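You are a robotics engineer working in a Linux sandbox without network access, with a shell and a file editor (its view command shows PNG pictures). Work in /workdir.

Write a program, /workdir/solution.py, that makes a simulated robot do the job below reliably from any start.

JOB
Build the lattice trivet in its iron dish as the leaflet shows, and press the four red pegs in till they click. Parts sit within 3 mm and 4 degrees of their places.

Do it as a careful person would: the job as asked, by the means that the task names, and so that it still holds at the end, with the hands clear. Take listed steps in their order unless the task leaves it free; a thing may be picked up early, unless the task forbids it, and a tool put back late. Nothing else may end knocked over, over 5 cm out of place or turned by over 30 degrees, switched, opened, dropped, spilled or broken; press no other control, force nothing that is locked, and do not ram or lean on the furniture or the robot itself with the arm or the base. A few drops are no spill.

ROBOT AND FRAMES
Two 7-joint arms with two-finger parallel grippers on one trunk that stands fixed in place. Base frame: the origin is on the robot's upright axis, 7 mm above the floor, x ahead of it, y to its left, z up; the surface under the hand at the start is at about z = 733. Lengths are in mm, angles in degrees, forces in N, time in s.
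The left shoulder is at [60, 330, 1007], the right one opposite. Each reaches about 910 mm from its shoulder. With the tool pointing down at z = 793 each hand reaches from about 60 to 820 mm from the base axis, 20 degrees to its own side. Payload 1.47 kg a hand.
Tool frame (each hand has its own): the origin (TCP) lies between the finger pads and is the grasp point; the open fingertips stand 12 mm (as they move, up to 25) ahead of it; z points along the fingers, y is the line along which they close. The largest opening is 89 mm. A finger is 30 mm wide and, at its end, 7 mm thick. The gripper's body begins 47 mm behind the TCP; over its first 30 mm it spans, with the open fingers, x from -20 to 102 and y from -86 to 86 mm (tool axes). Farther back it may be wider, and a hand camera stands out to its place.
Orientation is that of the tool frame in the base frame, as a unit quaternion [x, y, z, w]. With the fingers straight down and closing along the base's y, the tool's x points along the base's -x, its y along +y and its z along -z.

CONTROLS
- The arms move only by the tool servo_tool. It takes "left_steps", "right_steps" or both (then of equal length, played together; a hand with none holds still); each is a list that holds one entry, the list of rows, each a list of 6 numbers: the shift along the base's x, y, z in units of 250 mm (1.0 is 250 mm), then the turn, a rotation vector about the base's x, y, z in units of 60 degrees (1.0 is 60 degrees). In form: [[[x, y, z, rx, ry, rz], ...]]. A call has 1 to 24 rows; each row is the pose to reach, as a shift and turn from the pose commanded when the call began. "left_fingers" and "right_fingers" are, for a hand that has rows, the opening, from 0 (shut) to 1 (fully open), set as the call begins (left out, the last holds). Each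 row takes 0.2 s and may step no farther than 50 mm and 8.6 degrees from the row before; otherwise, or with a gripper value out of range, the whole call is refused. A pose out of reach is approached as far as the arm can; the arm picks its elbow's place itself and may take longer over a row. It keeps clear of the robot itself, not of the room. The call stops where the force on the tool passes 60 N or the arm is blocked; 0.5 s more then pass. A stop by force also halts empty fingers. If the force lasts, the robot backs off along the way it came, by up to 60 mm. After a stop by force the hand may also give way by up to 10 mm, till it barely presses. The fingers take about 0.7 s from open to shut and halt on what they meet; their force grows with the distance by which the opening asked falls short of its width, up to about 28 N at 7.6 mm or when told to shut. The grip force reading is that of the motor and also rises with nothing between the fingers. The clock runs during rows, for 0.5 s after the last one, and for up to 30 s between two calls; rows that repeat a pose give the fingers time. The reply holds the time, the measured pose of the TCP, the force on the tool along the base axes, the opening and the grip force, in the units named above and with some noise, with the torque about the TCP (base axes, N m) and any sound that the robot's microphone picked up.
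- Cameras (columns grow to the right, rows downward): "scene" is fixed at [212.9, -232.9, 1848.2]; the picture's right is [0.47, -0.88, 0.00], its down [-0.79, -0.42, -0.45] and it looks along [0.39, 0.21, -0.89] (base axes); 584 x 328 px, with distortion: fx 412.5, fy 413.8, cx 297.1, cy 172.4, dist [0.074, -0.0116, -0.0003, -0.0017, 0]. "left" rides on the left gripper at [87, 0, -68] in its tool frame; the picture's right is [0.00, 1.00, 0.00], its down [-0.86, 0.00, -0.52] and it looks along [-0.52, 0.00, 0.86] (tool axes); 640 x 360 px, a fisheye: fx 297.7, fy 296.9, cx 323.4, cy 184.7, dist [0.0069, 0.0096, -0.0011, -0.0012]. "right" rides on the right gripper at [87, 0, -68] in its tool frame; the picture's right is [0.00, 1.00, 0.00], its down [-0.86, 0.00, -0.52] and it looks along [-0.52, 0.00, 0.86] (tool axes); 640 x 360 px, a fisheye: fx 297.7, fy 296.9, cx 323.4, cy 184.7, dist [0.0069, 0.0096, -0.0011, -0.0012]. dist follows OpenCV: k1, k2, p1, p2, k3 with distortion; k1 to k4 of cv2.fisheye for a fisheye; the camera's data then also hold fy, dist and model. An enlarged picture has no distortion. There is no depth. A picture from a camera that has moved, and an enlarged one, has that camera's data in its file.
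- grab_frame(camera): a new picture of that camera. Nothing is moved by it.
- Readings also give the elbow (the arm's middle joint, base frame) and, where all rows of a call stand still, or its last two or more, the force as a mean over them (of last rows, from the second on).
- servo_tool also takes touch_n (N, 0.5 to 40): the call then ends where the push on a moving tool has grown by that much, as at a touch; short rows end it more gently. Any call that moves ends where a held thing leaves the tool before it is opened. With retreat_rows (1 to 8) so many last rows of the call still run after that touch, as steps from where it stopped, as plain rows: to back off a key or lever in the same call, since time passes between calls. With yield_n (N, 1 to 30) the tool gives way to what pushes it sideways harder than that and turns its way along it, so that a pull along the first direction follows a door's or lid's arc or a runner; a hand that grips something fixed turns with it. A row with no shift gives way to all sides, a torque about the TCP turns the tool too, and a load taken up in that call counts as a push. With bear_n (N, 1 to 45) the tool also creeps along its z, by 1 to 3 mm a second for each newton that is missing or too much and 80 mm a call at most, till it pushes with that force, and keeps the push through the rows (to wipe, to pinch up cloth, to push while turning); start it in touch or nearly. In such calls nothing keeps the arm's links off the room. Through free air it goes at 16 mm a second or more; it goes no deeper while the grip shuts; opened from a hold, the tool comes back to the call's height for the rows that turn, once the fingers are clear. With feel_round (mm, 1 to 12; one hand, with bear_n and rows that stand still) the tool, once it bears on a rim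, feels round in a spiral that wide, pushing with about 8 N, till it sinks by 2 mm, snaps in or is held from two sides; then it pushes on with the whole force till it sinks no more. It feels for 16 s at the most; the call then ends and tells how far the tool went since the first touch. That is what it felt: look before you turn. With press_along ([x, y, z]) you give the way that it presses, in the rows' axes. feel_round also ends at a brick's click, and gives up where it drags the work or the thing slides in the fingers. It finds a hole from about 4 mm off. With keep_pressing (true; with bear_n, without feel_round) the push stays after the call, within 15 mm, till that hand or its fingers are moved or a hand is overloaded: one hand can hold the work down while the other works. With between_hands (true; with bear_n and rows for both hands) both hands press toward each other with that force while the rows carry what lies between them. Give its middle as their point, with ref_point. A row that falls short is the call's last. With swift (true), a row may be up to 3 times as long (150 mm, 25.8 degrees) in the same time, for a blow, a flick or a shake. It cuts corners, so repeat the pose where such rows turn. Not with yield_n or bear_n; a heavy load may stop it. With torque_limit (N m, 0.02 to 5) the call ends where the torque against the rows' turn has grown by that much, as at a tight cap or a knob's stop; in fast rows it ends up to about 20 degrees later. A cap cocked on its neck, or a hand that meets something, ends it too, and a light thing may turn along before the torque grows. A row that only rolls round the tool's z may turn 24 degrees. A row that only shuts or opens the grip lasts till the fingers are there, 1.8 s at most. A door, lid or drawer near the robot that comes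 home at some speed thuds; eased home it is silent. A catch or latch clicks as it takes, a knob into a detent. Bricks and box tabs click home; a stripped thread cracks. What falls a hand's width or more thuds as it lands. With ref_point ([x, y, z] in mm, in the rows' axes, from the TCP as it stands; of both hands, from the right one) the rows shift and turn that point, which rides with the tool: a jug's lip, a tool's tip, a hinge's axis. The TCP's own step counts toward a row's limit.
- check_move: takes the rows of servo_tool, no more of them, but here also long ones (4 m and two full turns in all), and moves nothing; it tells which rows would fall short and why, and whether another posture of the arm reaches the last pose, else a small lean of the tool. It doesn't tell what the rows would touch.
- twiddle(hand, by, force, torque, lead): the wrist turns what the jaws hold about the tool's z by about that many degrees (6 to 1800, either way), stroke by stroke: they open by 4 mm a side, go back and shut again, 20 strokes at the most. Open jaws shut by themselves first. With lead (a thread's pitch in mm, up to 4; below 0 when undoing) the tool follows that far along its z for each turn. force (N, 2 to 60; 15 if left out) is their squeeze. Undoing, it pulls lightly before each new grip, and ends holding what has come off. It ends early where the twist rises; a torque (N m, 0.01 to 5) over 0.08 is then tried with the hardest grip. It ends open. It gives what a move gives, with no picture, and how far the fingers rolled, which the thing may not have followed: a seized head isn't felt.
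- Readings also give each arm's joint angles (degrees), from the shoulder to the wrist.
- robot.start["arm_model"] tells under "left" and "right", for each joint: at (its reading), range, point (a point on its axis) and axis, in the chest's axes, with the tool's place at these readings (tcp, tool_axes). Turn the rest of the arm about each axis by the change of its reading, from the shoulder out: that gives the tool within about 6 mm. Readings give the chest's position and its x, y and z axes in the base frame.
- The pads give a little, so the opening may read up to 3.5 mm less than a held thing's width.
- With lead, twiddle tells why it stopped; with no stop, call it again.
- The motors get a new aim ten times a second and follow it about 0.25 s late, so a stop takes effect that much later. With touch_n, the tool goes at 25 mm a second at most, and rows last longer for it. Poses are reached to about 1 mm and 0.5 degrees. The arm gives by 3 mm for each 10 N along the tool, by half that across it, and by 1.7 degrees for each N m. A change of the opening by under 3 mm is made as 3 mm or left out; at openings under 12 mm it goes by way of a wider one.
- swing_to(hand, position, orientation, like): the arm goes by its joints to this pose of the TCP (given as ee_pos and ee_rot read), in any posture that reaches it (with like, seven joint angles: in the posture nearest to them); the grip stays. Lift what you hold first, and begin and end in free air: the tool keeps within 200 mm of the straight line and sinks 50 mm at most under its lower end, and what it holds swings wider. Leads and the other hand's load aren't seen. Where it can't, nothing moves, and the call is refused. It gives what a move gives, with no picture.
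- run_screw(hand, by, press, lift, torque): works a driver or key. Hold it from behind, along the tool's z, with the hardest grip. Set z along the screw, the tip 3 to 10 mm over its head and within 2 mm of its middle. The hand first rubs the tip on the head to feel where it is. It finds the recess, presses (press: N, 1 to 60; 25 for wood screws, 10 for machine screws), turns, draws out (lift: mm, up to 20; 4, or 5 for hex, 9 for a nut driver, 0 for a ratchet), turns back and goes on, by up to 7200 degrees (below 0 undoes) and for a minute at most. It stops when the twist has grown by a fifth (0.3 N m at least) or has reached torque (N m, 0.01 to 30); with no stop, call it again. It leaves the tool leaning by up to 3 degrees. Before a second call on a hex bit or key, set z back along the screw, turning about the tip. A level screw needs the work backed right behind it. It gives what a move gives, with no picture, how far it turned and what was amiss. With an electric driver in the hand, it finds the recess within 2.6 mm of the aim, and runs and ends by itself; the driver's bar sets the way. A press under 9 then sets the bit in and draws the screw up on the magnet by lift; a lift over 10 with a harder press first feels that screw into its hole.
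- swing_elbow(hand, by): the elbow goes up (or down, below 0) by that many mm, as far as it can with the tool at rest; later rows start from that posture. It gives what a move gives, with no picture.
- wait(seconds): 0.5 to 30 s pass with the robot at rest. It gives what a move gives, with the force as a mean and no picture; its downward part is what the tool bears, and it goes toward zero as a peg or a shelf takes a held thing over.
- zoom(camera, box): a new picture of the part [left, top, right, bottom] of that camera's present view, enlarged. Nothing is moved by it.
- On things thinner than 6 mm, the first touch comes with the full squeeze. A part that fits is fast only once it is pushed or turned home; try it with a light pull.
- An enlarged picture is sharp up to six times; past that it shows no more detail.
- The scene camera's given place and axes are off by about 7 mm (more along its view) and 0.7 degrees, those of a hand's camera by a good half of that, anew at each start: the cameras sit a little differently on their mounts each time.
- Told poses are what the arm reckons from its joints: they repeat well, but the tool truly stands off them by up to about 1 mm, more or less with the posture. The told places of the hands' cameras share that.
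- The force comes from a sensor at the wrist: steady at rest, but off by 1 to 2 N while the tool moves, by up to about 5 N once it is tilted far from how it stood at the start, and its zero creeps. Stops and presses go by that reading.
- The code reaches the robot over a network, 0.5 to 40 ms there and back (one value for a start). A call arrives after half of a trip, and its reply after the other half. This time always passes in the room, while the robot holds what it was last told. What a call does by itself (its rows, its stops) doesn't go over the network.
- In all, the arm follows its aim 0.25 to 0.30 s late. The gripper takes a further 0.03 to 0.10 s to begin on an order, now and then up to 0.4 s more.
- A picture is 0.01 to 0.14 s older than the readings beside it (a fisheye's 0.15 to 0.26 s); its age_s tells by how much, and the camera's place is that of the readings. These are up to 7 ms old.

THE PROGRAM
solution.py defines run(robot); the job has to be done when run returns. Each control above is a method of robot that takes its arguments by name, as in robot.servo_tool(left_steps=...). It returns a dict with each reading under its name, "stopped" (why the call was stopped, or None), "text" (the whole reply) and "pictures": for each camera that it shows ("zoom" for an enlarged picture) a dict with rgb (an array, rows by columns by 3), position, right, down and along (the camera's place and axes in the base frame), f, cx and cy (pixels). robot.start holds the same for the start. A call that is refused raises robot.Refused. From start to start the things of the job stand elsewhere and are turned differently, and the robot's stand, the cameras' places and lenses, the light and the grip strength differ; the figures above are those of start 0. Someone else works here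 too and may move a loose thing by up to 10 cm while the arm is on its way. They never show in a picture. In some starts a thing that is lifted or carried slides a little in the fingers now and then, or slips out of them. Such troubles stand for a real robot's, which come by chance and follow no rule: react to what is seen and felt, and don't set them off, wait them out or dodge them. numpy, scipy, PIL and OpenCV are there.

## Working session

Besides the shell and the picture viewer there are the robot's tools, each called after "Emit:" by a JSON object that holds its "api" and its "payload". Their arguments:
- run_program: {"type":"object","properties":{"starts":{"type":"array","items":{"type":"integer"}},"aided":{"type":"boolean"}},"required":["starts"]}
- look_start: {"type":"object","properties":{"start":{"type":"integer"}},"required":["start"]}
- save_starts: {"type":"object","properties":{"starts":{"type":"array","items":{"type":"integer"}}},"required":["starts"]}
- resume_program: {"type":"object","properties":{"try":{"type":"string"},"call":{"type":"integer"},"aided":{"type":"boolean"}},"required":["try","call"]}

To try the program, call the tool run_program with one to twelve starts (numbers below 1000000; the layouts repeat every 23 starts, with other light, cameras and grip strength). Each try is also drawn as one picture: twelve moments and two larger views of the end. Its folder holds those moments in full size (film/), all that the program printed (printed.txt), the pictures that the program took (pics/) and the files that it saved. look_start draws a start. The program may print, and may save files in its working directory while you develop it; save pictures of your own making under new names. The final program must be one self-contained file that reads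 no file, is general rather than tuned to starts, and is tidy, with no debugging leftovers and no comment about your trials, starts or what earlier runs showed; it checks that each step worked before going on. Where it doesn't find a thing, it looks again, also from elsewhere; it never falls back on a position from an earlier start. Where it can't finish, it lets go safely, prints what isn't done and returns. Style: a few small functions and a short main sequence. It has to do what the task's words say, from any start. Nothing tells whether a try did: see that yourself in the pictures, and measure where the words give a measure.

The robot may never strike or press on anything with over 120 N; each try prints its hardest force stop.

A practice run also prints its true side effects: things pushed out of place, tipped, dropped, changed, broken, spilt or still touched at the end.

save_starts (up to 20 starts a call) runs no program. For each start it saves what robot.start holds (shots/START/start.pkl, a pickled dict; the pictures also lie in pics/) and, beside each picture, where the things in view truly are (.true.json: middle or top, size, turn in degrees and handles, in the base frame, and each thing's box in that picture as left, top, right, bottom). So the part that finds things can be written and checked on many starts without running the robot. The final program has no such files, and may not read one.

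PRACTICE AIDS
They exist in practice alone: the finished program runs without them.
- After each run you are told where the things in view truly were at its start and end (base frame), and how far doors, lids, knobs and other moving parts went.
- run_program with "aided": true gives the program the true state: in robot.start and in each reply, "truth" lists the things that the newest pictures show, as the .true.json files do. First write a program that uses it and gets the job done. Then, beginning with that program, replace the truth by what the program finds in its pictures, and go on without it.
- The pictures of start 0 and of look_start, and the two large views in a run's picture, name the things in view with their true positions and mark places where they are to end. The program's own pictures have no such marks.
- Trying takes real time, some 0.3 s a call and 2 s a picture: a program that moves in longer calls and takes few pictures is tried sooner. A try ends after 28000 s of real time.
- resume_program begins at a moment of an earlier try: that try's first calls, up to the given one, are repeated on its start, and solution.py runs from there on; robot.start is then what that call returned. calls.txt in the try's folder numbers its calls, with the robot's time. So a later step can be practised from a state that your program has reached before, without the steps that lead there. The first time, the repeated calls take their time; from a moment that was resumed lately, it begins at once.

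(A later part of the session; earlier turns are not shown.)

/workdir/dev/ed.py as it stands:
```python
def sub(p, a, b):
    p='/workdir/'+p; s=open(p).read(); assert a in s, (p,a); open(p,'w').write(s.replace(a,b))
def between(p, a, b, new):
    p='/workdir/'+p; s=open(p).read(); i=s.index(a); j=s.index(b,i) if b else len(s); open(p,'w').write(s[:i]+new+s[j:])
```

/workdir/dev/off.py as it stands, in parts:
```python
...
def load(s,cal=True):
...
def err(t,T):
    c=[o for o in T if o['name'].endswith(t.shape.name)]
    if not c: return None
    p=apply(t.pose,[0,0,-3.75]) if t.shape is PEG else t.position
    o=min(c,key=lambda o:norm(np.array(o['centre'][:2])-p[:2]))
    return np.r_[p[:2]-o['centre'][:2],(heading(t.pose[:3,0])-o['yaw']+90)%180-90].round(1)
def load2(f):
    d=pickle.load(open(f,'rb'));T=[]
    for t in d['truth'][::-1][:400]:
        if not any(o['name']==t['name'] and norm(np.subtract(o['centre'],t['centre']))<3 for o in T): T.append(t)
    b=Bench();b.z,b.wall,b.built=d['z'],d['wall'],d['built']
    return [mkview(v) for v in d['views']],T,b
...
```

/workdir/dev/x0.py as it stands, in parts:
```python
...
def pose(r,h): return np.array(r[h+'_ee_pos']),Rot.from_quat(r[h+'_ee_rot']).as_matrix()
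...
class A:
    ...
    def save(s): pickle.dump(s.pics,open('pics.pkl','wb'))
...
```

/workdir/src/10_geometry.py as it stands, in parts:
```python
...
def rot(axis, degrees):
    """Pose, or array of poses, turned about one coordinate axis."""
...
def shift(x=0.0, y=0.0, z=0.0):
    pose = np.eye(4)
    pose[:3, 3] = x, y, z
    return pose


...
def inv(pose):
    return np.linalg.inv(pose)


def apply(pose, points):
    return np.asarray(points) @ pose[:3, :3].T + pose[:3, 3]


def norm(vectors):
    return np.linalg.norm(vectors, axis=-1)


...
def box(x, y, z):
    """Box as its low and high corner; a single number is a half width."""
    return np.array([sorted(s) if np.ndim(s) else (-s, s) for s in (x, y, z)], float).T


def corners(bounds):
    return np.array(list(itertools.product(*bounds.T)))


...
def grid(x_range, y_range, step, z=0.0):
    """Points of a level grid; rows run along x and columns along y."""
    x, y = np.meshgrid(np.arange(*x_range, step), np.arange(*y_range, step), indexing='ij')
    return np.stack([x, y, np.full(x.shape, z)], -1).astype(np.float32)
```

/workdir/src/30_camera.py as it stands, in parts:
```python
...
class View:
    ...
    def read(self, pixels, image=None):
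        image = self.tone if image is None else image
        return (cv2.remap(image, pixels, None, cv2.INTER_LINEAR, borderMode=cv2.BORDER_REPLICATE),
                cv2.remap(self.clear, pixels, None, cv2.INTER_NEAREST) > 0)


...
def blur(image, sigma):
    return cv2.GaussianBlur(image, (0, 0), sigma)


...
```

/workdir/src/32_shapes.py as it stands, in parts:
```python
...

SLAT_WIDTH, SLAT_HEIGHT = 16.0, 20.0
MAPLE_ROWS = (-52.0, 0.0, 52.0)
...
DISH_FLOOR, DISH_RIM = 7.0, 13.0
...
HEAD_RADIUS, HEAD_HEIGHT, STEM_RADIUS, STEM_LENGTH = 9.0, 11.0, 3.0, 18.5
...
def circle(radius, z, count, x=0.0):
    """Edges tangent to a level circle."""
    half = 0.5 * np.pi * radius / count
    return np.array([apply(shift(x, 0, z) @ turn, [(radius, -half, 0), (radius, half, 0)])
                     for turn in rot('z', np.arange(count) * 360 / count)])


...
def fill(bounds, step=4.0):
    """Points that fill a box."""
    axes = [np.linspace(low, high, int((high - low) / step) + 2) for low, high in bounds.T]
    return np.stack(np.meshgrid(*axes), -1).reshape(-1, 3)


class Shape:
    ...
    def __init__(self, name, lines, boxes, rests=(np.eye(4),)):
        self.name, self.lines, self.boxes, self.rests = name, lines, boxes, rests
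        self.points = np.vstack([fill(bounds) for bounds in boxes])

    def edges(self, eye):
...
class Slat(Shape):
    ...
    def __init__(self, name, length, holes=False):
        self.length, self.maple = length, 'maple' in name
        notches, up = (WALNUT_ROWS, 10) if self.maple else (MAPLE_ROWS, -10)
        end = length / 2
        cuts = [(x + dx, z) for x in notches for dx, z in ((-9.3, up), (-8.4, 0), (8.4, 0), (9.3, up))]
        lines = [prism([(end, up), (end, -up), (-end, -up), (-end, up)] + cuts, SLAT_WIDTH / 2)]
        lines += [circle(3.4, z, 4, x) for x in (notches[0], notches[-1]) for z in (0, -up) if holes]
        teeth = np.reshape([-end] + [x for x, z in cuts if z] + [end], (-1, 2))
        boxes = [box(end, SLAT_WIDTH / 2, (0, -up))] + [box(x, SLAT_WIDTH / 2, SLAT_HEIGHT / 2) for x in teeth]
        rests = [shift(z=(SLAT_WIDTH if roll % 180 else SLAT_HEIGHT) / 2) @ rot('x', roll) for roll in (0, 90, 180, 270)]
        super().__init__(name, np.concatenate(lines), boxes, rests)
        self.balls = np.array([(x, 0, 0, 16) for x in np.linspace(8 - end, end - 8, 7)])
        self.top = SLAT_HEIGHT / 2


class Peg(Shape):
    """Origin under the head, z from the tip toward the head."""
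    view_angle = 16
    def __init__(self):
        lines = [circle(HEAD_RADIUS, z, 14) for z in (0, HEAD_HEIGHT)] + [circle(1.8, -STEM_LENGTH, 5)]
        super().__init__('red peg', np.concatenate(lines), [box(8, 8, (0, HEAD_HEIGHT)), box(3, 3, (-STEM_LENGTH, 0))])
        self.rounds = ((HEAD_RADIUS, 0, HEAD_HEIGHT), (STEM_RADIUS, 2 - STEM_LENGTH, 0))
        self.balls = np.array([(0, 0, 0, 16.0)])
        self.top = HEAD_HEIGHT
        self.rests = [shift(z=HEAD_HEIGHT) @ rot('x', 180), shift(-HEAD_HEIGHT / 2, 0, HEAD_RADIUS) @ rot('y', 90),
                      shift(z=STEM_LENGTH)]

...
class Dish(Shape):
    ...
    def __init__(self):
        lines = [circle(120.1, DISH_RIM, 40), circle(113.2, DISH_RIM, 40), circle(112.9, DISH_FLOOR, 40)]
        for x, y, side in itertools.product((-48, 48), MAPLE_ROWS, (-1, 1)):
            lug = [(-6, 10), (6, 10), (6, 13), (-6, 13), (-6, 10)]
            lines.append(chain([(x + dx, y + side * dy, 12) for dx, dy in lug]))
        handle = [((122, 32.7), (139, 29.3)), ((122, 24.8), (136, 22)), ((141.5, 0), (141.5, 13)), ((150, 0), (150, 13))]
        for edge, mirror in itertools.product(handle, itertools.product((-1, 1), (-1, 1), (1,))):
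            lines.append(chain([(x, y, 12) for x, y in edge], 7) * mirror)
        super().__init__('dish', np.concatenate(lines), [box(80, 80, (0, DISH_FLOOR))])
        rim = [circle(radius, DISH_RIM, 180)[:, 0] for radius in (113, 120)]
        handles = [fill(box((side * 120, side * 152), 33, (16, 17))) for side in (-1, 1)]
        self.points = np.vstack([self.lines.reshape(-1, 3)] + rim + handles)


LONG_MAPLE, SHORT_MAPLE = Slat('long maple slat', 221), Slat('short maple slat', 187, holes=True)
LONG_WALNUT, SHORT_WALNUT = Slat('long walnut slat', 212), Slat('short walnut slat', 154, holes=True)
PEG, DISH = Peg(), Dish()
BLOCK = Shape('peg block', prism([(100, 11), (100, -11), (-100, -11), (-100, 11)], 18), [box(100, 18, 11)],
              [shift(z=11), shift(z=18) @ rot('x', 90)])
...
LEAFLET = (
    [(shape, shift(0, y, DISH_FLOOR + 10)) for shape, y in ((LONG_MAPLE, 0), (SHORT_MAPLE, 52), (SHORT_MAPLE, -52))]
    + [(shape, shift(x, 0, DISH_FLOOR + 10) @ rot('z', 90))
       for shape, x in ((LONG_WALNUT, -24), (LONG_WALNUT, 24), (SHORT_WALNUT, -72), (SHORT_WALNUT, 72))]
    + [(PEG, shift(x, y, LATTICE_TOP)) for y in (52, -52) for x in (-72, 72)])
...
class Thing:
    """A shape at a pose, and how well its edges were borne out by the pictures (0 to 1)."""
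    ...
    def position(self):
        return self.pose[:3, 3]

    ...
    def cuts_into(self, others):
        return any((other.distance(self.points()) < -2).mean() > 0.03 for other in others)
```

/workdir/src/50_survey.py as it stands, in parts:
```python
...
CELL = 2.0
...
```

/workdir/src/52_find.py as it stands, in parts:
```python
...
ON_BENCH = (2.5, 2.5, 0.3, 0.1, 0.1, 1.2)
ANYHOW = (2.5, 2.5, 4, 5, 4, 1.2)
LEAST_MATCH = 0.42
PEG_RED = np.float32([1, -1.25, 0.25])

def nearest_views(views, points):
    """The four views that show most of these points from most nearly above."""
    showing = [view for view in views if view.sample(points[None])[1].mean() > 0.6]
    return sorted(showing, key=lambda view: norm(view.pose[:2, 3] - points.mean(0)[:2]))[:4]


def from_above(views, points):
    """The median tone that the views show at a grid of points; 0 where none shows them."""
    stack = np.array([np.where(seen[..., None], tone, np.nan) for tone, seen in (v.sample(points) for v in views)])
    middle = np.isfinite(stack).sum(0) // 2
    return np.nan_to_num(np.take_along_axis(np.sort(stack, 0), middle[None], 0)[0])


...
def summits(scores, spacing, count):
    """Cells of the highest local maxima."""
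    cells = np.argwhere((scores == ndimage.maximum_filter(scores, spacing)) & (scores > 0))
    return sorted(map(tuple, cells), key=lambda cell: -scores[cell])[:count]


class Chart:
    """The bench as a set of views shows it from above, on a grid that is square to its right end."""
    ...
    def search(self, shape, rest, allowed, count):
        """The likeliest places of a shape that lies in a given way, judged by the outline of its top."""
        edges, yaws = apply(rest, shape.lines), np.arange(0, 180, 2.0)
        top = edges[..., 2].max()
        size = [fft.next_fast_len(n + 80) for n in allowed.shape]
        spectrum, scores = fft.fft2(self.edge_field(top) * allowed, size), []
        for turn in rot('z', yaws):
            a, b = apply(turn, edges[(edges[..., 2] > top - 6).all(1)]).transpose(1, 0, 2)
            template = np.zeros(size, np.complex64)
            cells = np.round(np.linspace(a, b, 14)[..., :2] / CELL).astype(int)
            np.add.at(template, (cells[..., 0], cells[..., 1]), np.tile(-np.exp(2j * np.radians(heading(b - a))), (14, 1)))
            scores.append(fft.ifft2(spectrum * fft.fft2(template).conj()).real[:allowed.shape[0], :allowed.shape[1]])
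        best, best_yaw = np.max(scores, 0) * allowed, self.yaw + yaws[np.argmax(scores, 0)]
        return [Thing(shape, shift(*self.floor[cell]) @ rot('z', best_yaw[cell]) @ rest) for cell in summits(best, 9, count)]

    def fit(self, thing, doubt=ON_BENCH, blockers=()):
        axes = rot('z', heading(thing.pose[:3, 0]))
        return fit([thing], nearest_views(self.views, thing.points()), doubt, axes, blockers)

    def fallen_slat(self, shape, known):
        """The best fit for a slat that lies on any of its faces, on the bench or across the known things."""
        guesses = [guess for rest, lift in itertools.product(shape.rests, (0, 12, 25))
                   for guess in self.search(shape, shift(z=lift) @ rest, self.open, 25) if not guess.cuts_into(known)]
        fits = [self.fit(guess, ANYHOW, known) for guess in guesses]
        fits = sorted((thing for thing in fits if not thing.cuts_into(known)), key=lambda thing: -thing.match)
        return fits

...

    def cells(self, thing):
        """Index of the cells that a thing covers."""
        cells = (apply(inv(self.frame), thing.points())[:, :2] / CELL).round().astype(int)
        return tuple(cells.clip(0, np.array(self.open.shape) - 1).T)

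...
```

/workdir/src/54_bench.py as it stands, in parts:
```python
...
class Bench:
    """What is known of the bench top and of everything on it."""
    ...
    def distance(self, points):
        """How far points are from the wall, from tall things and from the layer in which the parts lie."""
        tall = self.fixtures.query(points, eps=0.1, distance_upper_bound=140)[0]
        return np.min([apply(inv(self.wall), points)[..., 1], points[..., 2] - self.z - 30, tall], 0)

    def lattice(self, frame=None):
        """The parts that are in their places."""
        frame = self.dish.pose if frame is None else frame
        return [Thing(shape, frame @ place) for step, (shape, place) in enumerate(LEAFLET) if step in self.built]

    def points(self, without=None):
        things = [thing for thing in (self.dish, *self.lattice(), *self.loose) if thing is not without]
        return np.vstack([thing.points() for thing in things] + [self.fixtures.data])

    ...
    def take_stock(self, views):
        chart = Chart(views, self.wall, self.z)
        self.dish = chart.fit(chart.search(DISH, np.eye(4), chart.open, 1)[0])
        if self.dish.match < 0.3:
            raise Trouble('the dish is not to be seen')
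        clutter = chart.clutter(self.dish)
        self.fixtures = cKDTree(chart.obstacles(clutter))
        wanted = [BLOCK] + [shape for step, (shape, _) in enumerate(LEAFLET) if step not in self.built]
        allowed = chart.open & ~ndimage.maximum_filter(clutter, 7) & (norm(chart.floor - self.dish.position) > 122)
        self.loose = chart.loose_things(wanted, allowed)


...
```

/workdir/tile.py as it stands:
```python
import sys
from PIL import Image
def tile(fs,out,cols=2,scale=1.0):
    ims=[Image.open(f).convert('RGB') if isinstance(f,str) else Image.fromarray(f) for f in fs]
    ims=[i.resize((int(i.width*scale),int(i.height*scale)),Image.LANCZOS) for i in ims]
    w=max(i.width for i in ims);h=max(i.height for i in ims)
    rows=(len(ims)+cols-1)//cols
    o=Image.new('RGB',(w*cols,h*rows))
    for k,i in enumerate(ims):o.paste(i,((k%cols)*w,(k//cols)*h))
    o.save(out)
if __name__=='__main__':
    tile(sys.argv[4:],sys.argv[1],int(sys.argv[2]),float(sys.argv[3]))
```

```bash
cd /workdir && cat dev/debug.py && echo ------- && cat dev/off.py && echo ------- && cat dev/ed.py && echo ------ && cat dev/drop.py dev/drop_slats.py dev/drop_pegs.py && echo ----- && cat resume.sh lg.sh && ls dev runs
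```

```text
# ================= dev wrapper
import sys, pickle, time, traceback, warnings
np.set_printoptions(precision=2, suppress=True, linewidth=200)
_run = run
_S = dict(n=0, t=0, truth=[], pic=0, quiet=0, sv=0)
def _p(*a): print(f'[{_S["n"]} t{_S["t"]:.0f}]', *a, file=_S['log'])
class _Robot:
    def __init__(s, r): s.r = r; s.start = r.start; s.Refused = r.Refused
    def __getattr__(s, k):
        f = getattr(s.r, k)
        def g(**kw):
            _S['n'] += 1
            try: r = f(**kw)
            except s.Refused as e:
                _p('REFUSED', k, e); raise
            _S['t'] = r.get('time', _S['t'])
            if 'truth' in r and k == 'zoom': _S['truth'] = r['truth']; _S.setdefault('all', []).extend(r['truth'])
            if k in ('servo_tool', 'swing_to'):
                h = kw.get('hand') or ('left' if 'left_steps' in kw else 'right')
                o = {a: (round(b * 89) if 'fingers' in a else b) for a, b in kw.items() if a not in ('hand', 'position', 'orientation', 'like') and 'steps' not in a}
                _p('   ', k[:5], h[0], o or '', np.array(r[h + '_ee_pos']), 'F', np.array(r[h + '_ft_force']), 'w', r[h + '_grip_width'],
                   np.round(r[h + '_joint angles']).astype(int) if k == 'swing_to' else '', (r['stopped'] or '').split('): ')[-1][:28])
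            snd = [l for l in r['text'].splitlines() if any(w in l.lower() for w in ('sound', 'click', 'thud', 'heard'))]
            if snd: _p('SOUND', snd)
            return r
        return g
def _err(t):
    c = [o for o in _S['truth'] if o['name'].endswith(t.shape.name)]
    if not c: return ''
    p = apply(t.pose, [0, 0, -3.75]) if t.shape is PEG else apply(t.pose, [0, 0, 8.5]) if t.shape is DISH else t.position
    o = min(c, key=lambda o: norm(np.array(o['centre']) - p))
    return np.r_[p - o['centre'], (heading(t.pose[:3, 0]) - o['yaw'] + 90) % 180 - 90].round(1)
def _draw(view, things, blockers=()):
    im = view.rgb.copy(); im[view.clear == 0] //= 2
    for a, b in view.project(visible_edges(things, view, blockers)) * 16:
        cv2.line(im, tuple(map(int, a)), tuple(map(int, b)), (0, 255, 255), 1, cv2.LINE_AA, 4)
    return im
_fit = fit
def fit(things, views, doubt, axes=np.eye(4), blockers=(), **k):
    r = _fit(things, views, doubt, axes, blockers, **k)
    if not _S['quiet']:
        m = r.pose @ inv(things[0].pose); tw = twist_to(r.pose, things[0].pose)
        _S['pic'] += 1
        _p('  fit', _S['pic'], sys._getframe(1).f_code.co_name, r.shape.name, len(things), f'm={r.match:.2f}', np.r_[tw[:3] @ axes[:3, :3], tw[3:] @ axes[:3, :3]].round(1), 'err', _err(r))
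        try: cv2.imwrite(f'fit{_S["pic"]:03d}.jpg', _draw(views[0], [Thing(t.shape, m @ t.pose) for t in things], blockers)[..., ::-1])
        except Exception as e: _p('nodraw', e)
    return r
def _wrap(name, quiet=False, after=None, owner=None):
    f = getattr(owner, name) if owner else globals().get(name)
    if f is None: return
    def g(*a, **k):
        t = time.process_time(); _S['quiet'] += quiet
        if not quiet and not after: _p('>>', name, [x for x in a if isinstance(x, int)])
        try: r = f(*a, **k)
        finally: _S['quiet'] -= quiet
        if after and not _S['quiet']: after(r, a, time.process_time() - t)
        return r
    setattr(owner, name, g) if owner else globals().__setitem__(name, g)
def _stock(r, a, t):
    b = a[0]; _S['truth'] = _S.get('all', [])[::-1]
    _p('stock z', round(b.z, 2), 'wall', b.right_end(600).round(), heading(b.wall[:3, 0]).round(1), 'built', sorted(b.built), f'{t:.0f}s')
    for x in ([b.dish] + b.loose) * bool(b.z_doubt < 1): _p('     ', x.shape.name, x.position.round(), round(heading(x.pose[:3, 0])), x.pose[2, :3].round(1), f'm={x.match:.2f}', _err(x))
    _S['sv'] += 1
    if b.z_doubt < 1: pickle.dump(dict(views=[{k: v for k, v in w.__dict__.items() if k != 'tone'} for w in a[1]], truth=_S.pop('all', []), wall=b.wall, z=b.z, built=set(b.built)), open(f'survey{_S["sv"]}.pkl', 'wb'))
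def _reach(name):
    def f(r, a, t): _p('  plan', name, a[0].name, f'{r.cost:.1f} {t:.1f}s', (r.tool[:3, 3].round(), r.tool[:3, 2].round(2), r.grip.pose[:3, 3].round(), r.grip.width) if r else '')
    return f
def _peg(r, a, t):
    _S['pic'] += 1; _p('  peg_at', _S['pic'], f'm={r.match:.2f}', r.position, r.pose[:3, 2], _err(r)); cv2.imwrite(f'fit{_S["pic"]:03d}.jpg', _draw(a[1][0], [r])[..., ::-1])
_wrap('take_stock', True, _stock, Bench); _wrap('peg_at', True, _peg)
for _n in ('plan_direct', 'plan_taking', 'plan_putting', 'plan_meeting'): _wrap(_n, True, _reach(_n))
for _n in ('survey', 'fetch', 'take', 'hand_over', 'put_in_place', 'press_peg', 'press_home', 'set_down', 'free_hands', 'inspect'): _wrap(_n)
_fetch = fetch
def _tt(t): return (t.shape.name, t.pose.tolist(), float(t.match))
def fetch(arms, bench, step):
    open(f'state{_S["n"]}.txt', 'w').write(repr(dict(z=float(bench.z), wall=bench.wall.tolist(), fix=bench.fixtures.data.round().astype(int).tolist(), dish=_tt(bench.dish), loose=[_tt(t) for t in bench.loose], built=bench.built, pressed=bench.pressed,
        arms=[dict(mount=a.mount.tolist(), err=a.mount_error.tolist(), sh=a.shoulder.tolist(), lens={k: float(a.lens[k]) for k in ('f', 'cx', 'cy')}) for a in arms])))
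    return _fetch(arms, bench, step)
_T = Trouble.__init__
def _ti(s, *a): _T(s, *a); _p('TROUBLE', *a)
Trouble.__init__ = _ti
def _judge(robot):
    T = robot.grab_frame(camera='scene')['truth']
    d = [o for o in T if o['name'].endswith('dish')][0]
    F = shift(*d['centre'][:2], d['foot_top_z'][0]) @ rot('z', d['yaw'])
    E = []
    for sh, pl in LEAFLET:
        p = apply(F @ pl, [0, 0, -3.75 * (sh is PEG)])
        o = min((o for o in T if o['name'].endswith(sh.name)), key=lambda o: norm(p - o['centre']))
        E.append(np.r_[(o['centre'] - p) @ F[:3, :3], (sh is not PEG) * ((heading((F @ pl)[:3, 0]) - o['yaw'] + 90) % 180 - 90)])
    E = np.array(E); _p('errors', E.round(1).tolist())
    _p('END judge', norm(E[:, :3]).max().round(1), 'mm', abs(E[:, 3]).max().round(1), 'deg pegs z', E[7:, 2].round(1))
def run(robot):
    _S['log'] = open('log.txt', 'w', buffering=1)
    out = sys.stdout; sys.stdout = _S['log']
    try: _run(_Robot(robot))
    except Exception: traceback.print_exc(file=_S['log']); print(traceback.format_exc()[-100:], file=out)
    sys.stdout = out
    try: _judge(robot)
    except Exception as e: _p('nojudge', e)
    _p('END cpu', round(time.process_time()))
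    print(*[l[:110] for l in open('log.txt') if 'TROUBLE' in l or 'one:' in l or 'END' in l][-7:], sep='')
-------
import sys,glob,pickle,time,os
sys.path.insert(0,'/workdir')
for _f in sorted(glob.glob('/workdir/src/*.py')): exec(compile(open(_f).read(),_f,'exec'))
from tile import tile
from PIL import Image
np.set_printoptions(precision=2,suppress=True,linewidth=170)
def mkview(d):
    v=View.__new__(View);v.__dict__.update(d);v.tone=np.log(v.rgb.astype(np.float32)+12);return v
def load(s,cal=True):
    d=pickle.load(open(f'/workdir/runs/008_start{s}/survey.pkl','rb'))
    views=[mkview(v) for v in d['views']]
    T=[]
    for t in d['truth']:
        if not any(o['name']==t['name'] and o['centre']==t['centre'] for o in T): T.append(t)
    z=[t for t in T if 'slat' in t['name']][0]['foot_top_z'][0]
    if cal:
        c=pickle.load(open(f'/workdir/runs/008_start{s}/cal.pkl','rb'));z=c['z']
        for v,p in zip(views,c['poses']):v.pose=p;v.mask_hand(2)
    return views,T,z,d['wall']

def draw(view,things,blockers=(),scale=1):
    im=cv2.resize(view.rgb,None,fx=scale,fy=scale).copy()
    for t in things:
        for a,b in ((view.project(visible_edges([t],view,blockers))+.5)*scale-.5)*16:
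            cv2.line(im,tuple(map(int,a)),tuple(map(int,b)),(0,255,255),1,cv2.LINE_AA,4)
    return im
def err(t,T):
    c=[o for o in T if o['name'].endswith(t.shape.name)]
    if not c: return None
    p=apply(t.pose,[0,0,-3.75]) if t.shape is PEG else t.position
    o=min(c,key=lambda o:norm(np.array(o['centre'][:2])-p[:2]))
    return np.r_[p[:2]-o['centre'][:2],(heading(t.pose[:3,0])-o['yaw']+90)%180-90].round(1)
def load2(f):
    d=pickle.load(open(f,'rb'));T=[]
    for t in d['truth'][::-1][:400]:
        if not any(o['name']==t['name'] and norm(np.subtract(o['centre'],t['centre']))<3 for o in T): T.append(t)
    b=Bench();b.z,b.wall,b.built=d['z'],d['wall'],d['built']
    return [mkview(v) for v in d['views']],T,b
def crop(v,p,r=130,im=None,out=380):
    c=v.project(np.asarray(p,float));k=v.focal/norm(v.pose[:3,3]-p)*r;im=v.rgb if im is None else im;s=im.shape[0]/640
    M=np.array([[1,0,-(c[0]-k)*s],[0,1,-(c[1]-k)*s]])*out/(2*k*s);return cv2.warpAffine(im,M,(out,out),flags=cv2.INTER_CUBIC)
-------
def sub(p, a, b):
    p='/workdir/'+p; s=open(p).read(); assert a in s, (p,a); open(p,'w').write(s.replace(a,b))
def between(p, a, b, new):
    p='/workdir/'+p; s=open(p).read(); i=s.index(a); j=s.index(b,i) if b else len(s); open(p,'w').write(s[:i]+new+s[j:])
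------
_put = put_in_place
_rng = None
_dropped = set()
def _drop(arm, step):
    global _rng
    _rng = _rng or np.random.default_rng(int(time.time() * 1000) % 100000)
    bench, (shape, place) = arm.bench, LEAFLET[step]
    reach = reach_to_put(arm, arm.grip, shape, bench.dish.pose @ place, bench.points())
    for _ in range(20):
        k = _rng.uniform(0, 0.45 if shape is not PEG else 0.15)
        g = shift(z=HOVER + 10) @ reach.tool
        tw = k * twist_to(shift(z=20) @ arm.aim, g) + _rng.normal(size=6) * [4, 4, 0, 0, 0, 8]
        g = shift(*g[:3, 3]) @ from_twist(tw) @ shift(*-g[:3, 3]) @ g
        try: arm.travel(g); break
        except Trouble: pass
    release(arm); arm.rise(30); _dropped.add(step)
def build(arms, bench):
    if len(_dropped) >= 2: raise SystemError('stop')
    if not _dropped:
        _S['k'] = k = int(bench.dish.position[0] * 10) % 5 + 1
        for step in range(k): put_in_place(fetch(arms, bench, step), step)
    k = _S['k'] + len(_dropped)
    _drop(fetch(arms, bench, k), k)
    raise Trouble('forced')
def build(arms, bench):
    if _dropped: raise SystemError('stop')
    for step in range(7, 11): _drop(fetch(arms, bench, step), step)
    raise Trouble('forced')
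-----
cd /workdir; (echo -n "_R = "; cat runs/$1/state$2.txt; echo; cat dev/res_t.py) > dev/res.py; shift; shift; bash build.sh dev/res.py $@
# lg.sh RUNDIR FROM TO : compact log
awk -v a=${2:-0} -v b=${3:-99999} '{n=substr($1,2)+0; if ($1 ~ /^\[/) m=n; if (m>=a && m<=b) print}' /workdir/runs/$1/log.txt | cut -c1-${4:-150}
dev:
ba.py
debug.py
drop.py
drop_pegs.py
drop_slats.py
ed.py
ik0.py
kin.py
m1.py
main_survey.py
off.py
par.sh
presses.py
res.py
res_t.py
t_c.py
t_cal.py
t_d.py
t_f.py
t_h.py
t_o.py
t_p.py
t_r.py
t_s.py
x0.py
x1.py
x2.py

runs:
002_start0
004_start0
005_start0
006_start0
007_start0
008_start0
008_start1
008_start10
008_start11
008_start2
008_start3
008_start4
008_start5
008_start6
008_start7
008_start8
008_start9
009_start3
010_start3
011_start3
012_start3
013_start3
014_start1
014_start4
015_start4
016_start4
017_start0
017_start1
017_start2
017_start3
017_start5
017_start6
018_start6
019_start10
019_start11
019_start24
019_start7
019_start8
019_start9
020_start4
021_start4
022_start4
023_start26
023_start27
023_start28
023_start30
023_start31
```

```bash
cd /workdir && cat > dev/t_fall.py <<'EOF'
exec(open('/workdir/dev/off.py').read())
for f in sys.argv[1:]:
    views,T,b=load2(f); t0=time.time()
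    b.take_stock(views)
    print(f, 'built',b.built, f'{time.time()-t0:.0f}s')
    for x in b.loose:
        if x.shape is not PEG: print('   ',x.shape.name,x.position.round(),f'{x.match:.2f}',err(x,T))
    for o in T:
        if 'slat' in o['name']: print('      T',o['name'],np.round(o['centre']),round(o['yaw']),o.get('tilt'),round(o['centre'][2]-b.z))
    wanted=[shape for step,(shape,_) in enumerate(LEAFLET) if step not in b.built and shape is not PEG]
    for x in b.loose:
        if x.shape in wanted: wanted.remove(x.shape)
    chart=Chart(views,b.wall,b.z)
    for shape in set(wanted):
        t0=time.time()
        fits=chart.fallen_slat(shape,[b.dish]+b.lattice()+b.loose)
        print('  missing',shape.name,len(fits),f'{time.time()-t0:.0f}s')
        for x in fits[:8]: print('       ',x.position.round(),round(x.position[2]-b.z),x.pose[2,:3].round(2),f'{x.match:.2f}',err(x,T))
EOF
export OMP_NUM_THREADS=1; (python dev/t_fall.py runs/023_start26/survey4.pkl runs/023_start27/survey4.pkl > /tmp/a.txt 2>&1 &) ; python dev/t_fall.py runs/023_start28/survey4.pkl runs/023_start30/survey4.pkl > /tmp/b.txt 2>&1; sleep 20; cat /tmp/a.txt /tmp/b.txt
```

```text
runs/023_start26/survey4.pkl built {0} 13s
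    peg block [737. 127. 747.] 0.87 [-0.3  0.  -0.4]
    long walnut slat [ 416. -454.  746.] 0.70 [-0.4  0.3 -0.2]
    short walnut slat [ 533. -409.  746.] 0.70 [ 0.  -0.  -0.2]
    long walnut slat [ 591. -459.  746.] 0.69 [-0.1  0.   0. ]
    short walnut slat [ 702. -420.  746.] 0.69 [-0.1  0.3  0.4]
      T short walnut slat [ 533. -409.  746.] -89 0 10
      T long walnut slat [ 591. -459.  746.] -93 0 10
      T long walnut slat [ 416. -454.  746.] -107 0 10
      T short walnut slat [ 702. -420.  746.] 97 0 10
      T short maple slat [ 601. -136.  776.] -149 3 40
      T long maple slat [ 655. -157.  753.] -94 0 17
      T short maple slat [ 562. -104.  760.] 59 0 24
      T short maple slat [ 443. -105.  746.] 127 0 10
  missing short maple slat 187 35s
        [ 601. -136.  776.] 40 [-0.04  0.04  1.  ] 0.67 [ 0.3 -0.   0.2]
        [ 562. -104.  760.] 24 [ 0. -0.  1.] 0.66 [ 0.2 -0.1 -0.4]
        [ 562. -104.  760.] 23 [ 0. -0.  1.] 0.65 [ 0.2 -0.1 -0.4]
        [ 602. -136.  776.] 40 [-0.05 -0.03 -1.  ] 0.53 [0.6 0.  0.4]
        [ 601. -135.  777.] 41 [-0.04  1.    0.02] 0.50 [-0.3  1.3  0.2]
        [ 601. -135.  778.] 41 [-0.04 -1.   -0.01] 0.49 [-0.4  1.3  0.2]
        [ 735. -605.  768.] 32 [ 0.01  0.33 -0.94] 0.49 [ 133.9 -469.   -35.1]
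        [ 738. -609.  757.] 21 [ 0.02  0.33 -0.94] 0.49 [ 136.8 -473.4  -35. ]
runs/023_start27/survey4.pkl built {0, 1, 2, 3} 10s
    peg block [731. 178. 759.] 0.74 [-0.6  0.4 -0.4]
    short walnut slat [ 861. -361.  758.] 0.79 [ 0.3 -0.3 -0.4]
    short walnut slat [ 685. -243.  757.] 0.45 [ 0.2  1.1 -0.5]
      T short walnut slat [ 861. -361.  758.] 137 0 10
      T long walnut slat [ 695. -164.  785.] -163 0 37
      T long walnut slat [ 686. -139.  765.] 3 0 17
      T short walnut slat [ 685. -244.  772.] -3 176 24
      T short maple slat [ 737. -112.  765.] -87 0 17
      T long maple slat [ 685. -114.  765.] -87 0 17
      T short maple slat [ 633. -117.  765.] -87 0 17
      T short walnut slat [ 626. -383.  758.] -94 0 10
  missing long walnut slat 237 35s
        [ 863. -552.  772.] 25 [ 0.02 -0.29  0.96] 0.77 [ 167.8 -387.7  -14.2]
        [ 696. -165.  784.] 37 [-0. -0.  1.] 0.75 [ 0.8 -0.6  0.4]
        [ 821. -550.  785.] 37 [ 0.01 -0.29  0.96] 0.73 [ 125.6 -385.8  -14.3]
        [ 870. -555.  759.] 12 [ 0.02 -0.29  0.96] 0.73 [ 174.8 -391.4  -14.1]
        [ 790. -556.  768.] 20 [ 0.03 -0.3   0.95] 0.72 [  94.8 -392.2  -13.9]
        [ 859. -548.  786.] 38 [-0.01 -0.29  0.96] 0.72 [ 164.  -383.7  -14.7]
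        [ 806. -555.  770.] 22 [-0.   -0.3   0.96] 0.69 [ 111.2 -390.9  -14.6]
        [ 833. -549.  786.] 38 [ 0.01 -0.29  0.96] 0.67 [ 138.2 -385.   -14.4]
runs/023_start28/survey4.pkl built {0} 14s
    peg block [706. 211. 767.] 0.72 [-1.1 -0.2 -0.1]
    short walnut slat [ 422. -195.  759.] 0.81 [ 0.1 -0.1 -0.1]
    short walnut slat [ 689. -424.  759.] 0.76 [-0.7  0.3 -0.3]
    long walnut slat [ 441. -421.  759.] 0.73 [-0.1 -0.1  0.2]
    long walnut slat [ 645. -293.  759.] 0.70 [-0.1 -0.1  0.5]
      T short walnut slat [ 422. -195.  758.] 71 0 9
      T long walnut slat [ 645. -293.  758.] 12 0 9
      T long walnut slat [ 441. -421.  758.] 34 0 9
      T short walnut slat [ 690. -424.  758.] -113 0 9
      T short maple slat [703. -69. 769.] 91 2 20
      T long maple slat [652. -80. 765.] -89 0 16
      T short maple slat [504. -12. 756.] 87 90 7
      T short maple slat [568. 184. 758.] 79 0 9
  missing short maple slat 177 35s
        [503. -13. 756.] 7 [ 0.   -1.   -0.02] 0.75 [-0.6 -0.7 -0.2]
        [702. -70. 769.] 20 [0.04 0.   1.  ] 0.75 [-1.1 -0.6  0.4]
        [702. -64. 769.] 20 [ 0.04 -0.02 -1.  ] 0.61 [-1.1  4.8  0.5]
        [702. -82. 768.] 19 [ 0.04 -0.02 -1.  ] 0.61 [ -0.7 -13.1   0.3]
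        [702. -70. 776.] 27 [-0.06  0.02  1.  ] 0.59 [-0.7 -1.   0.8]
        [704. -70. 770.] 21 [ 0.04 -1.    0.02] 0.58 [ 0.6 -0.6  0.4]
        [700. -70. 770.] 22 [ 0.04  1.   -0.04] 0.56 [-3.1 -0.7  0.4]
        [ 527. -530.  760.] 11 [ 0.01  0.33 -0.94] 0.52 [-175.9 -461.1  -89.8]
runs/023_start30/survey4.pkl built {0, 1, 2, 3} 11s
    peg block [694. 176. 748.] 0.75 [0.6 0.6 0.4]
    short walnut slat [ 435. -391.  746.] 0.66 [ 1.3 -0.6  0.2]
    short walnut slat [ 556. -239.  747.] 0.50 [0.6 0.1 0.3]
      T short walnut slat [ 555. -239.  756.] -11 173 20
      T long walnut slat [ 698. -274.  745.] 54 90 9
      T long walnut slat [ 624. -139.  754.] 178 0 18
      T short walnut slat [ 434. -390.  747.] 77 0 11
      T short maple slat [ 573. -113.  754.] 88 0 18
      T long maple slat [ 625. -115.  754.] -92 0 18
      T short maple slat [ 677. -116.  754.] -92 0 18
      T short walnut slat [ 399. -211.  747.] 29 0 11
  missing long walnut slat 179 31s
        [ 699. -274.  744.] 8 [0.   1.   0.02] 0.79 [ 0.6 -0.   0.2]
        [ 699. -274.  744.] 8 [0.   1.   0.02] 0.78 [ 0.6 -0.   0.2]
        [ 699. -274.  745.] 8 [ 0.   -1.   -0.02] 0.52 [ 0.6 -0.1  0.3]
        [ 699. -274.  744.] 8 [ 0.01 -1.   -0.02] 0.52 [ 0.6 -0.1  0.3]
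        [805. 449. 746.] 9 [-0.   -0.19  0.98] 0.49 [181.1 588.4 -89.7]
        [ 697. -276.  759.] 23 [0.   1.   0.06] 0.46 [-1.3 -1.7  0.2]
        [ 624. -156.  755.] 19 [-0.   -1.    0.05] 0.46 [  0.2 -17.2  -0.1]
        [799. 454. 775.] 38 [ 0.01  0.21 -0.98] 0.43 [175.3 593.4 -89.5]
```

```bash
cd /workdir && for k in "long maple" "short maple" "long walnut" "short walnut" "red peg" "peg block" dish; do echo -n "$k: "; grep -h "^\[[0-9]* t[0-9]*\]       $k" runs/017_*/log.txt runs/019_*/log.txt runs/023_*/log.txt | grep -o "m=[0-9.]*" | cut -c3- | sort -n | awk '{a[NR]=$1} END {print NR, a[1],a[2],a[3],a[4],a[5],a[6],"...",a[int(NR/2)]}'; done; ls runs/0{17,19,22,23}_*/survey*.pkl | wc -l; cat dev/res_t.py; cat dev/par.sh; cat dev/t_f.py
```

```text
long maple: 17 0.58 0.60 0.63 0.64 0.65 0.65 ... 0.68
short maple: 42 0.55 0.56 0.60 0.60 0.60 0.60 ... 0.70
long walnut: 51 0.49 0.57 0.61 0.62 0.63 0.63 ... 0.72
short walnut: 59 0.45 0.50 0.56 0.58 0.59 0.59 ... 0.72
red peg: 132 0.70 0.71 0.71 0.73 0.73 0.74 ... 0.81
peg block: 36 0.57 0.62 0.62 0.62 0.62 0.63 ... 0.71
dish: 36 0.50 0.50 0.54 0.54 0.55 0.56 ... 0.62
37
_SH = {x.name: x for x in (LONG_MAPLE, SHORT_MAPLE, LONG_WALNUT, SHORT_WALNUT, PEG, DISH, BLOCK)}
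def _th(t): return Thing(_SH[t[0]], np.array(t[1]), t[2])
_B = Bench.__init__; _A = Arm.__init__
def _b(s):
    _B(s); s.z, s.z_doubt, s.wall, s.built = _R['z'], 0.3, np.array(_R['wall']), _R['built']
    s.pressed = _R.get('pressed', set(s.built)); s.fixtures = cKDTree(np.array(_R['fix'], float)); s.dish = _th(_R['dish']); s.loose = [_th(t) for t in _R['loose']]
def _a(s, robot, name, bench):
    d = _R['arms'][name == 'right']; st = robot.start
    st.setdefault('arm_model', {})[name] = dict(point=[np.array(d['sh']) - st['chest position']])
    st['pictures'][name] = dict(d['lens'], rgb=np.zeros((360, 640, 3)), position=[0, 0, 0], right=[1, 0, 0], down=[0, 1, 0], along=[0, 0, 1])
    _A(s, robot, name, bench); s.mount, s.mount_error = np.array(d['mount']), np.array(d['err'])
Bench.__init__, Arm.__init__ = _b, _a
_sv = survey
def survey(*a, **k):
    if _S.get('skipped'): return _sv(*a, **k)
    _S['skipped'] = 1

export OMP_NUM_THREADS=1; python $1 pics/a.png 0 1 2 3 4 5 > /tmp/a.txt 2>&1 & python $1 pics/b.png 6 7 8 9 10 11 > /tmp/b.txt 2>&1; wait; cat /tmp/a.txt /tmp/b.txt; python tile.py pics/o.png 1 ${2:-1} pics/a.png pics/b.png
exec(open('/workdir/dev/off.py').read())
ims=[]
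for s in map(int,sys.argv[2:]):
    views,T,z,wall=load(s);t=time.time()
    c=Chart(views,wall,z)
    allowed=c.open.copy()
    dish=c.search(DISH,np.eye(4),allowed,1)[0]
    cl=c.clutter(dish)
    pts=c.obstacles(cl)
    allowed&=~ndimage.maximum_filter(cl,7)&(norm(c.floor-dish.position)>122)
    F=c.loose_things([BLOCK]+[x for x,_ in LEAFLET],allowed)
    def d(x):
        e=err(x,T)
        if e is not None and x.shape is PEG: e=e[:2]
        return '?' if e is None else ('' if abs(e).max()<2.5 else f'x{norm(e[:2]):.0f}')
    print(s,len(F),' '.join(f'{"".join(w[0] for w in x.shape.name.split()[:2])}{x.match:.2f}{d(x)}' for x in F),round(time.time()-t))
    im=(np.exp(from_above(views,c.floor))-12).clip(0,255).astype(np.uint8)
    im[~allowed]//=2
    q=apply(inv(c.frame),pts)
    for x,y,h in q[np.argsort(q[:,2])]:
        cv2.circle(im,(int(y/2),int(x/2)),0,(0,min(255,int(h*1.6)),255),-1)
    ims.append(im[::-1,::-1])
tile(ims,sys.argv[1],3)
```

View /workdir/start0/pics/000_scene.png

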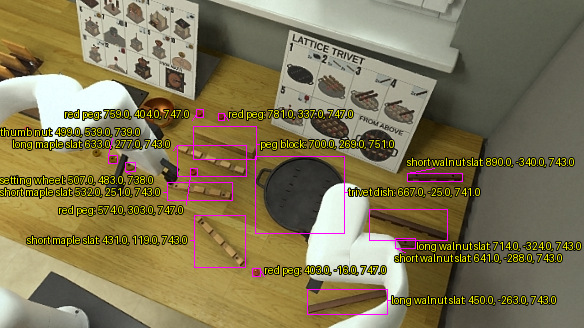

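```bash
cd /workdir && cp -r src /tmp/src_bak_0610 && cat > /tmp/e.py <<'EOF'
exec(open('/workdir/dev/ed.py').read())
F='src/52_find.py'
sub(F,'''ANYHOW = (2.5, 2.5, 4, 5, 4, 1.2)
LEAST_MATCH = 0.42
''','''RAISED = (3, 3, 4, 4, 3, 1.5)
PEG_ON_BENCH = (2.5, 2.5, 0.3, 0.1, 0.1, 10)
PEG_RAISED = (2.5, 2.5, 3, 10, 10, 10)
LEAST_MATCH, SURE_MATCH = 0.42, 0.62
''')
sub(F,'''        """The likeliest places of a shape that lies in a given way, judged by the outline of its top."""''',
'''        """The likeliest frames on the bench for a shape that lies in a given way, judged by the outline of its top."""''')
sub(F,'''[Thing(shape, shift(*self.floor[cell]) @ rot('z', best_yaw[cell]) @ rest) for cell''','''[shift(*self.floor[cell]) @ rot('z', best_yaw[cell]) for cell''')
between(F,'    def fallen_slat','    def cells','''    def red_spots(self, height, allowed):
        """Spots on the bench over which, at a height, lies something red of the size of a peg's head."""
        red = from_above(self.views, self.floor + [0, 0, height]) @ PEG_RED
        ring = abs(norm(grid((-10, 11), (-10, 11), 1)) - 9) < 1
        redness = blur(red, 2) - ndimage.percentile_filter(red, 70, footprint=ring)
        return [self.floor[cell] for cell in summits((redness - 0.15) * allowed, 9, 8)]

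    def flat_fits(self, shape, allowed):
        """Candidates for a thing that lies on the bare bench; the usual way to lie is slightly preferred."""
        if shape is PEG:
            return [peg_at(spot, nearest_views(self.views, spot[None])) for spot in self.red_spots(HEAD_RADIUS, allowed)]
        fits = [(self.fit(Thing(shape, frame @ rest)), rest is not shape.rests[0])
                for rest in shape.rests for frame in self.search(shape, rest, allowed, 12)]
        return [Thing(shape, thing.pose, thing.match - 0.02 * unusual) for thing, unusual in fits]

    def raised_fits(self, shape, known):
        """Candidates for a part that has fallen on the known things."""
        near = self.open & ndimage.maximum_filter(self.cover(known), 9 if shape is PEG else 111)
        if shape is PEG:
            turns = [rot('z', yaw) @ rot('y', tilt) for tilt in range(0, 181, 30)
                     for yaw in range(0, 360, 30 if tilt % 180 else 360)]
            poses = [shift(*spot + [0, 0, height]) @ turn @ shift(z=-HEAD_HEIGHT / 2)
                     for height in (16, 26, 36) for spot in self.red_spots(height, near) for turn in turns]
        else:
            props = np.vstack([thing.points() for thing in known])
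            poses = [propped(frame, shape.length, props) @ rest for rest in shape.rests for lift in (4, 14, 25)
                     for frame in self.search(shape, shift(z=lift) @ rest, near, 20)]
        guesses = [guess for guess in (Thing(shape, pose) for pose in poses) if not guess.cuts_into(known)]
        fits = [self.fit(guess, PEG_RAISED if shape is PEG else RAISED, known) for guess in guesses]
        return [thing for thing in fits if min(other.gap(thing) for other in known) < 5]

''')
between(F,'    def cells',None,'''    def cover(self, things):
        """The cells that things cover."""
        cells = (apply(inv(self.frame), np.vstack([thing.points() for thing in things]))[:, :2] / CELL).round()
        covered = np.zeros_like(self.open)
        covered[tuple(cells.astype(int).clip(0, np.array(covered.shape) - 1).T)] = True
        return covered

    def loose_things(self, wanted, allowed, fixed):
        """Finds the wanted shapes on the allowed cells and, where that leaves doubt, on top of other things."""
        found = []
        for kinds in ((BLOCK,), (LONG_MAPLE, SHORT_MAPLE), (LONG_WALNUT, SHORT_WALNUT), (PEG,)):
            fits = [thing for shape in kinds if shape in wanted for thing in self.flat_fits(shape, allowed)]
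            for thing in best_of([thing for thing in fits if allowed[self.cover([thing])].mean() > 0.8], wanted, fixed):
                allowed &= ~ndimage.maximum_filter(self.cover([thing]), 3)
                found.append(thing)
        sure = [thing for thing in found if thing.match > SURE_MATCH]
        for shape in set(wanted) - {BLOCK}:
            if sum(thing.shape is shape for thing in sure) < wanted.count(shape):
                found += self.raised_fits(shape, fixed + sure)
        return best_of(found, wanted, fixed)


def best_of(candidates, wanted, fixed):
    """The best candidates, one for each wanted shape, that cut neither into each other nor into the fixed things."""
    wanted, found = list(wanted), []
    for thing in sorted(candidates, key=lambda thing: -thing.match):
        if thing.match > LEAST_MATCH and thing.shape in wanted and not thing.cuts_into(fixed + found):
            wanted.remove(thing.shape)
            found.append(thing)
    return found


def propped(frame, length, props):
    """A frame on the bench, lifted and pitched the way a slat along its x axis comes to rest on these points."""
    local = apply(inv(frame), props)
    under = np.r_[local[(abs(local[:, :2]) < (length / 2, SLAT_WIDTH / 2)).all(1)], corners(box(length / 2, 0, 0))]
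    pitches = np.arange(-25, 26)
    heights = (under[:, 2] + np.outer(np.tan(np.radians(pitches)), under[:, 0])).max(1)
    return frame @ shift(z=heights.min()) @ rot('y', pitches[heights.argmin()])


def peg_at(spot, views):
    """The peg whose head rests on a spot, standing on that head or lying on its side."""
    poses = [PEG.rests[0], *(rot('z', np.arange(0, 360, 30)) @ PEG.rests[1])]
    return max((fit([Thing(PEG, shift(*spot) @ pose)], views, PEG_ON_BENCH) for pose in poses), key=lambda peg: peg.match)


''')
S='src/32_shapes.py'
sub(S,'''        self.points = np.vstack([fill(bounds) for bounds in boxes])
''','''        self.core = self.points = np.vstack([fill(bounds) for bounds in boxes])
''')
sub(S,'''        self.top = HEAD_HEIGHT
''','''        self.core, self.top = fill(self.boxes[0] * 0.7), HEAD_HEIGHT
''')
sub(S,'''        self.points = np.vstack([self.lines.reshape(-1, 3)] + rim + handles)''','''        floor = [circle(radius, DISH_FLOOR, radius)[:, 0] for radius in range(4, 113, 6)]
        self.points = np.vstack([self.lines.reshape(-1, 3)] + rim + handles + floor)''')
sub(S,'''        return any((other.distance(self.points()) < -2).mean() > 0.03 for other in others)
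''','''        return any((other.distance(apply(self.pose, self.shape.core)) < -2).mean() > 0.03 for other in others)

    def gap(self, other):
        return cKDTree(self.points()).query(other.points(), distance_upper_bound=10)[0].min()
''')
B='src/54_bench.py'
sub(B,'chart.fit(chart.search(DISH, np.eye(4), chart.open, 1)[0])','chart.fit(Thing(DISH, chart.search(DISH, np.eye(4), chart.open, 1)[0]))')
sub(B,'chart.loose_things(wanted, allowed)','chart.loose_things(wanted, allowed, [self.dish] + self.lattice())')
EOF
python /tmp/e.py && cat > dev/t_fall.py <<'EOF'
exec(open('/workdir/dev/off.py').read())
def rep(x,T):
    c=[o for o in T if o['name'].endswith(x.shape.name)]
    if not c: return '?'
    p=apply(x.pose,[0,0,-3.75]) if x.shape is PEG else x.position
    o=min(c,key=lambda o:norm(np.array(o['centre'])-p)); d=norm(np.array(o['centre'])-p)
    tilt=np.degrees(np.arccos(np.clip(x.pose[2,2],-1,1))); dt=abs(tilt-(o.get('tilt') or 0))
    odd=f'^{p[2]-b.z:.0f}/{tilt:.0f}' if (p[2]-b.z>16 and x.shape is not BLOCK) or (tilt>2 and 'slat' in x.shape.name) else ''
    return odd+(f'!!d{d:.0f}' if d>2.5 else '')+(f'!!t{dt:.0f}' if dt>(12 if x.shape is PEG else 5) else '')
for f in sys.argv[1:]:
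    if f.isdigit():
        views,T,z,wall=load(int(f)); b=Bench(); b.z,b.wall=z,wall
    else: views,T,b=load2(f)
    t0=time.time(); b.take_stock(views)
    n=12-len(b.built)-len(b.loose)
    print(f[5:].replace('start','').replace('survey','')[:-4] or f,f'MISSING{n}'*bool(n),' '.join(f'{"".join(w[0] for w in x.shape.name.split()[:2])}{x.match*100:.0f}{rep(x,T)}' for x in b.loose if rep(x,T) or x.match<.62),f'{time.time()-t0:.0f}s',flush=True)
EOF
cat > dev/two.sh <<'EOF'
# two.sh script args... : split args over two processes
export OMP_NUM_THREADS=1; s=$1; shift; a=(); b=(); i=0; for x in "$@"; do if ((i++ % 2)); then b+=($x); else a+=($x); fi; done
python $s ${a[@]} > /tmp/a.txt 2>&1 & python $s ${b[@]} > /tmp/b.txt 2>&1; wait; cat /tmp/a.txt /tmp/b.txt
EOF
bash dev/two.sh dev/t_fall.py runs/023_start{26,27,28,30}/survey4.pkl runs/022_start4/survey*.pkl
```

```text
023_26/4  sm68^40/3 sm66^24/0 lw44^31/3!!d614 120s
023_28/4 MISSING1 sm76^20/2 sm75^7/92 123s
022_4/1  rp80^25/2!!d17!!t178 rp78^29/166 rp62^36/92 36s
023_27/4  sw78^25/177 lw75^37/0 117s
023_30/4  sw77^19/173 lw75^8/90 69s
```

```bash
cd /workdir && cat > /tmp/e.py <<'EOF'
exec(open('/workdir/dev/ed.py').read())
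F='src/52_find.py'; S='src/32_shapes.py'
sub(S,'self.core = self.points','self.points')
sub(S,'self.core, self.top = fill(self.boxes[0] * 0.7), HEAD_HEIGHT','self.top = HEAD_HEIGHT')
sub(S,'other.distance(apply(self.pose, self.shape.core))','other.distance(self.points())')
sub(S,'''        lines += [circle(3.4, z, 4, x) for x in (notches[0], notches[-1]) for z in (0, -up) if holes]
''','''        self.holes = (notches[0], notches[-1]) if holes else ()
        lines += [circle(HOLE_RADIUS, z, 4, x) for x in self.holes for z in (0, -up)]
''')
sub(S,'''        self.top = SLAT_HEIGHT / 2
''','''        self.top = SLAT_HEIGHT / 2

    def distance(self, points):
        return np.max([super().distance(points)] + [HOLE_RADIUS - norm(points[..., :2] - [x, 0]) for x in self.holes], 0)
''')
sub(S,'SLAT_WIDTH, SLAT_HEIGHT = 16.0, 20.0','SLAT_WIDTH, SLAT_HEIGHT, HOLE_RADIUS = 16.0, 20.0, 3.4')
sub(F,'''                allowed &= ~ndimage.maximum_filter(self.cover([thing]), 3)
                found.append(thing)
''','''                found.append(thing)
                if thing.shape is BLOCK or thing.match > SURE_MATCH and thing.pose[2, 2] > 0.9:
                    allowed &= ~ndimage.maximum_filter(self.cover([thing]), 3)
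''')
EOF
python /tmp/e.py; bash dev/two.sh dev/t_fall.py runs/023_start{26,28}/survey4.pkl runs/022_start4/survey*.pkl 0 1 2 3 4 5 6 7 8 9 10 11
```

```text
023_26/4  sm68^40/3 sm65^24/0 75s
022_4/1  rp79^43/179 rp78^29/166 rp62^36/92 32s
1  sw56 61s
3  sw59 sw55 65s
5  sm73^28/178!!d636!!t178 pb56 77s
7 MISSING1 rp85!!d3 rp83!!d3 rp80!!d3 35s
9 MISSING1 sm58 77s
11 MISSING1 sm61 sm59 71s
023_28/4  sm75^20/2 sm74^7/92 83s
0 MISSING1  34s
2  sm62 lw58 sw57 lw55^18/3!!d514 132s
4  lw57 sw56 lw54!!d23 99s
6   35s
8  sw60 sm55 110s
10  lw63!!d4 31s
```

```bash
cd /workdir && cat > dev/t_one.py <<'EOF'
exec(open('/workdir/dev/off.py').read())
ims=[]
for f in sys.argv[1:]:
    if f.isdigit():
        views,T,z,wall=load(int(f)); b=Bench(); b.z,b.wall=z,wall
    else: views,T,b=load2(f)
    b.take_stock(views); c=Chart(views,b.wall,b.z)
    im=(np.exp(from_above(views,c.floor+[0,0,15]))-12).clip(0,255).astype(np.uint8)
    im=cv2.resize(im,None,fx=1.5,fy=1.5)[::-1,::-1].copy(); H,W=im.shape[:2]
    for t in b.loose:
        q=apply(inv(c.frame)@t.pose,t.shape.lines)[...,:2]*.75
        for a,e in q[::2]: cv2.line(im,(int(W-a[1]),int(H-a[0])),(int(W-e[1]),int(H-e[0])),(0,255,255),1)
        m=q.mean((0,1)); cv2.putText(im,f'{"".join(w[0] for w in t.shape.name.split()[:2])}{t.match*100:.0f}',(int(W-m[1])+8,int(H-m[0])),0,.45,(255,255,255),1)
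    Image.fromarray(im).save(f'/workdir/pics/one_{os.path.basename(os.path.dirname(f))}{os.path.basename(f)}.png')
EOF
bash dev/two.sh dev/t_one.py 5 2 0 7; python tile.py pics/o.png 2 1 pics/one_5.png pics/one_2.png pics/one_0.png pics/one_7.png
```

```text
(no output)
```

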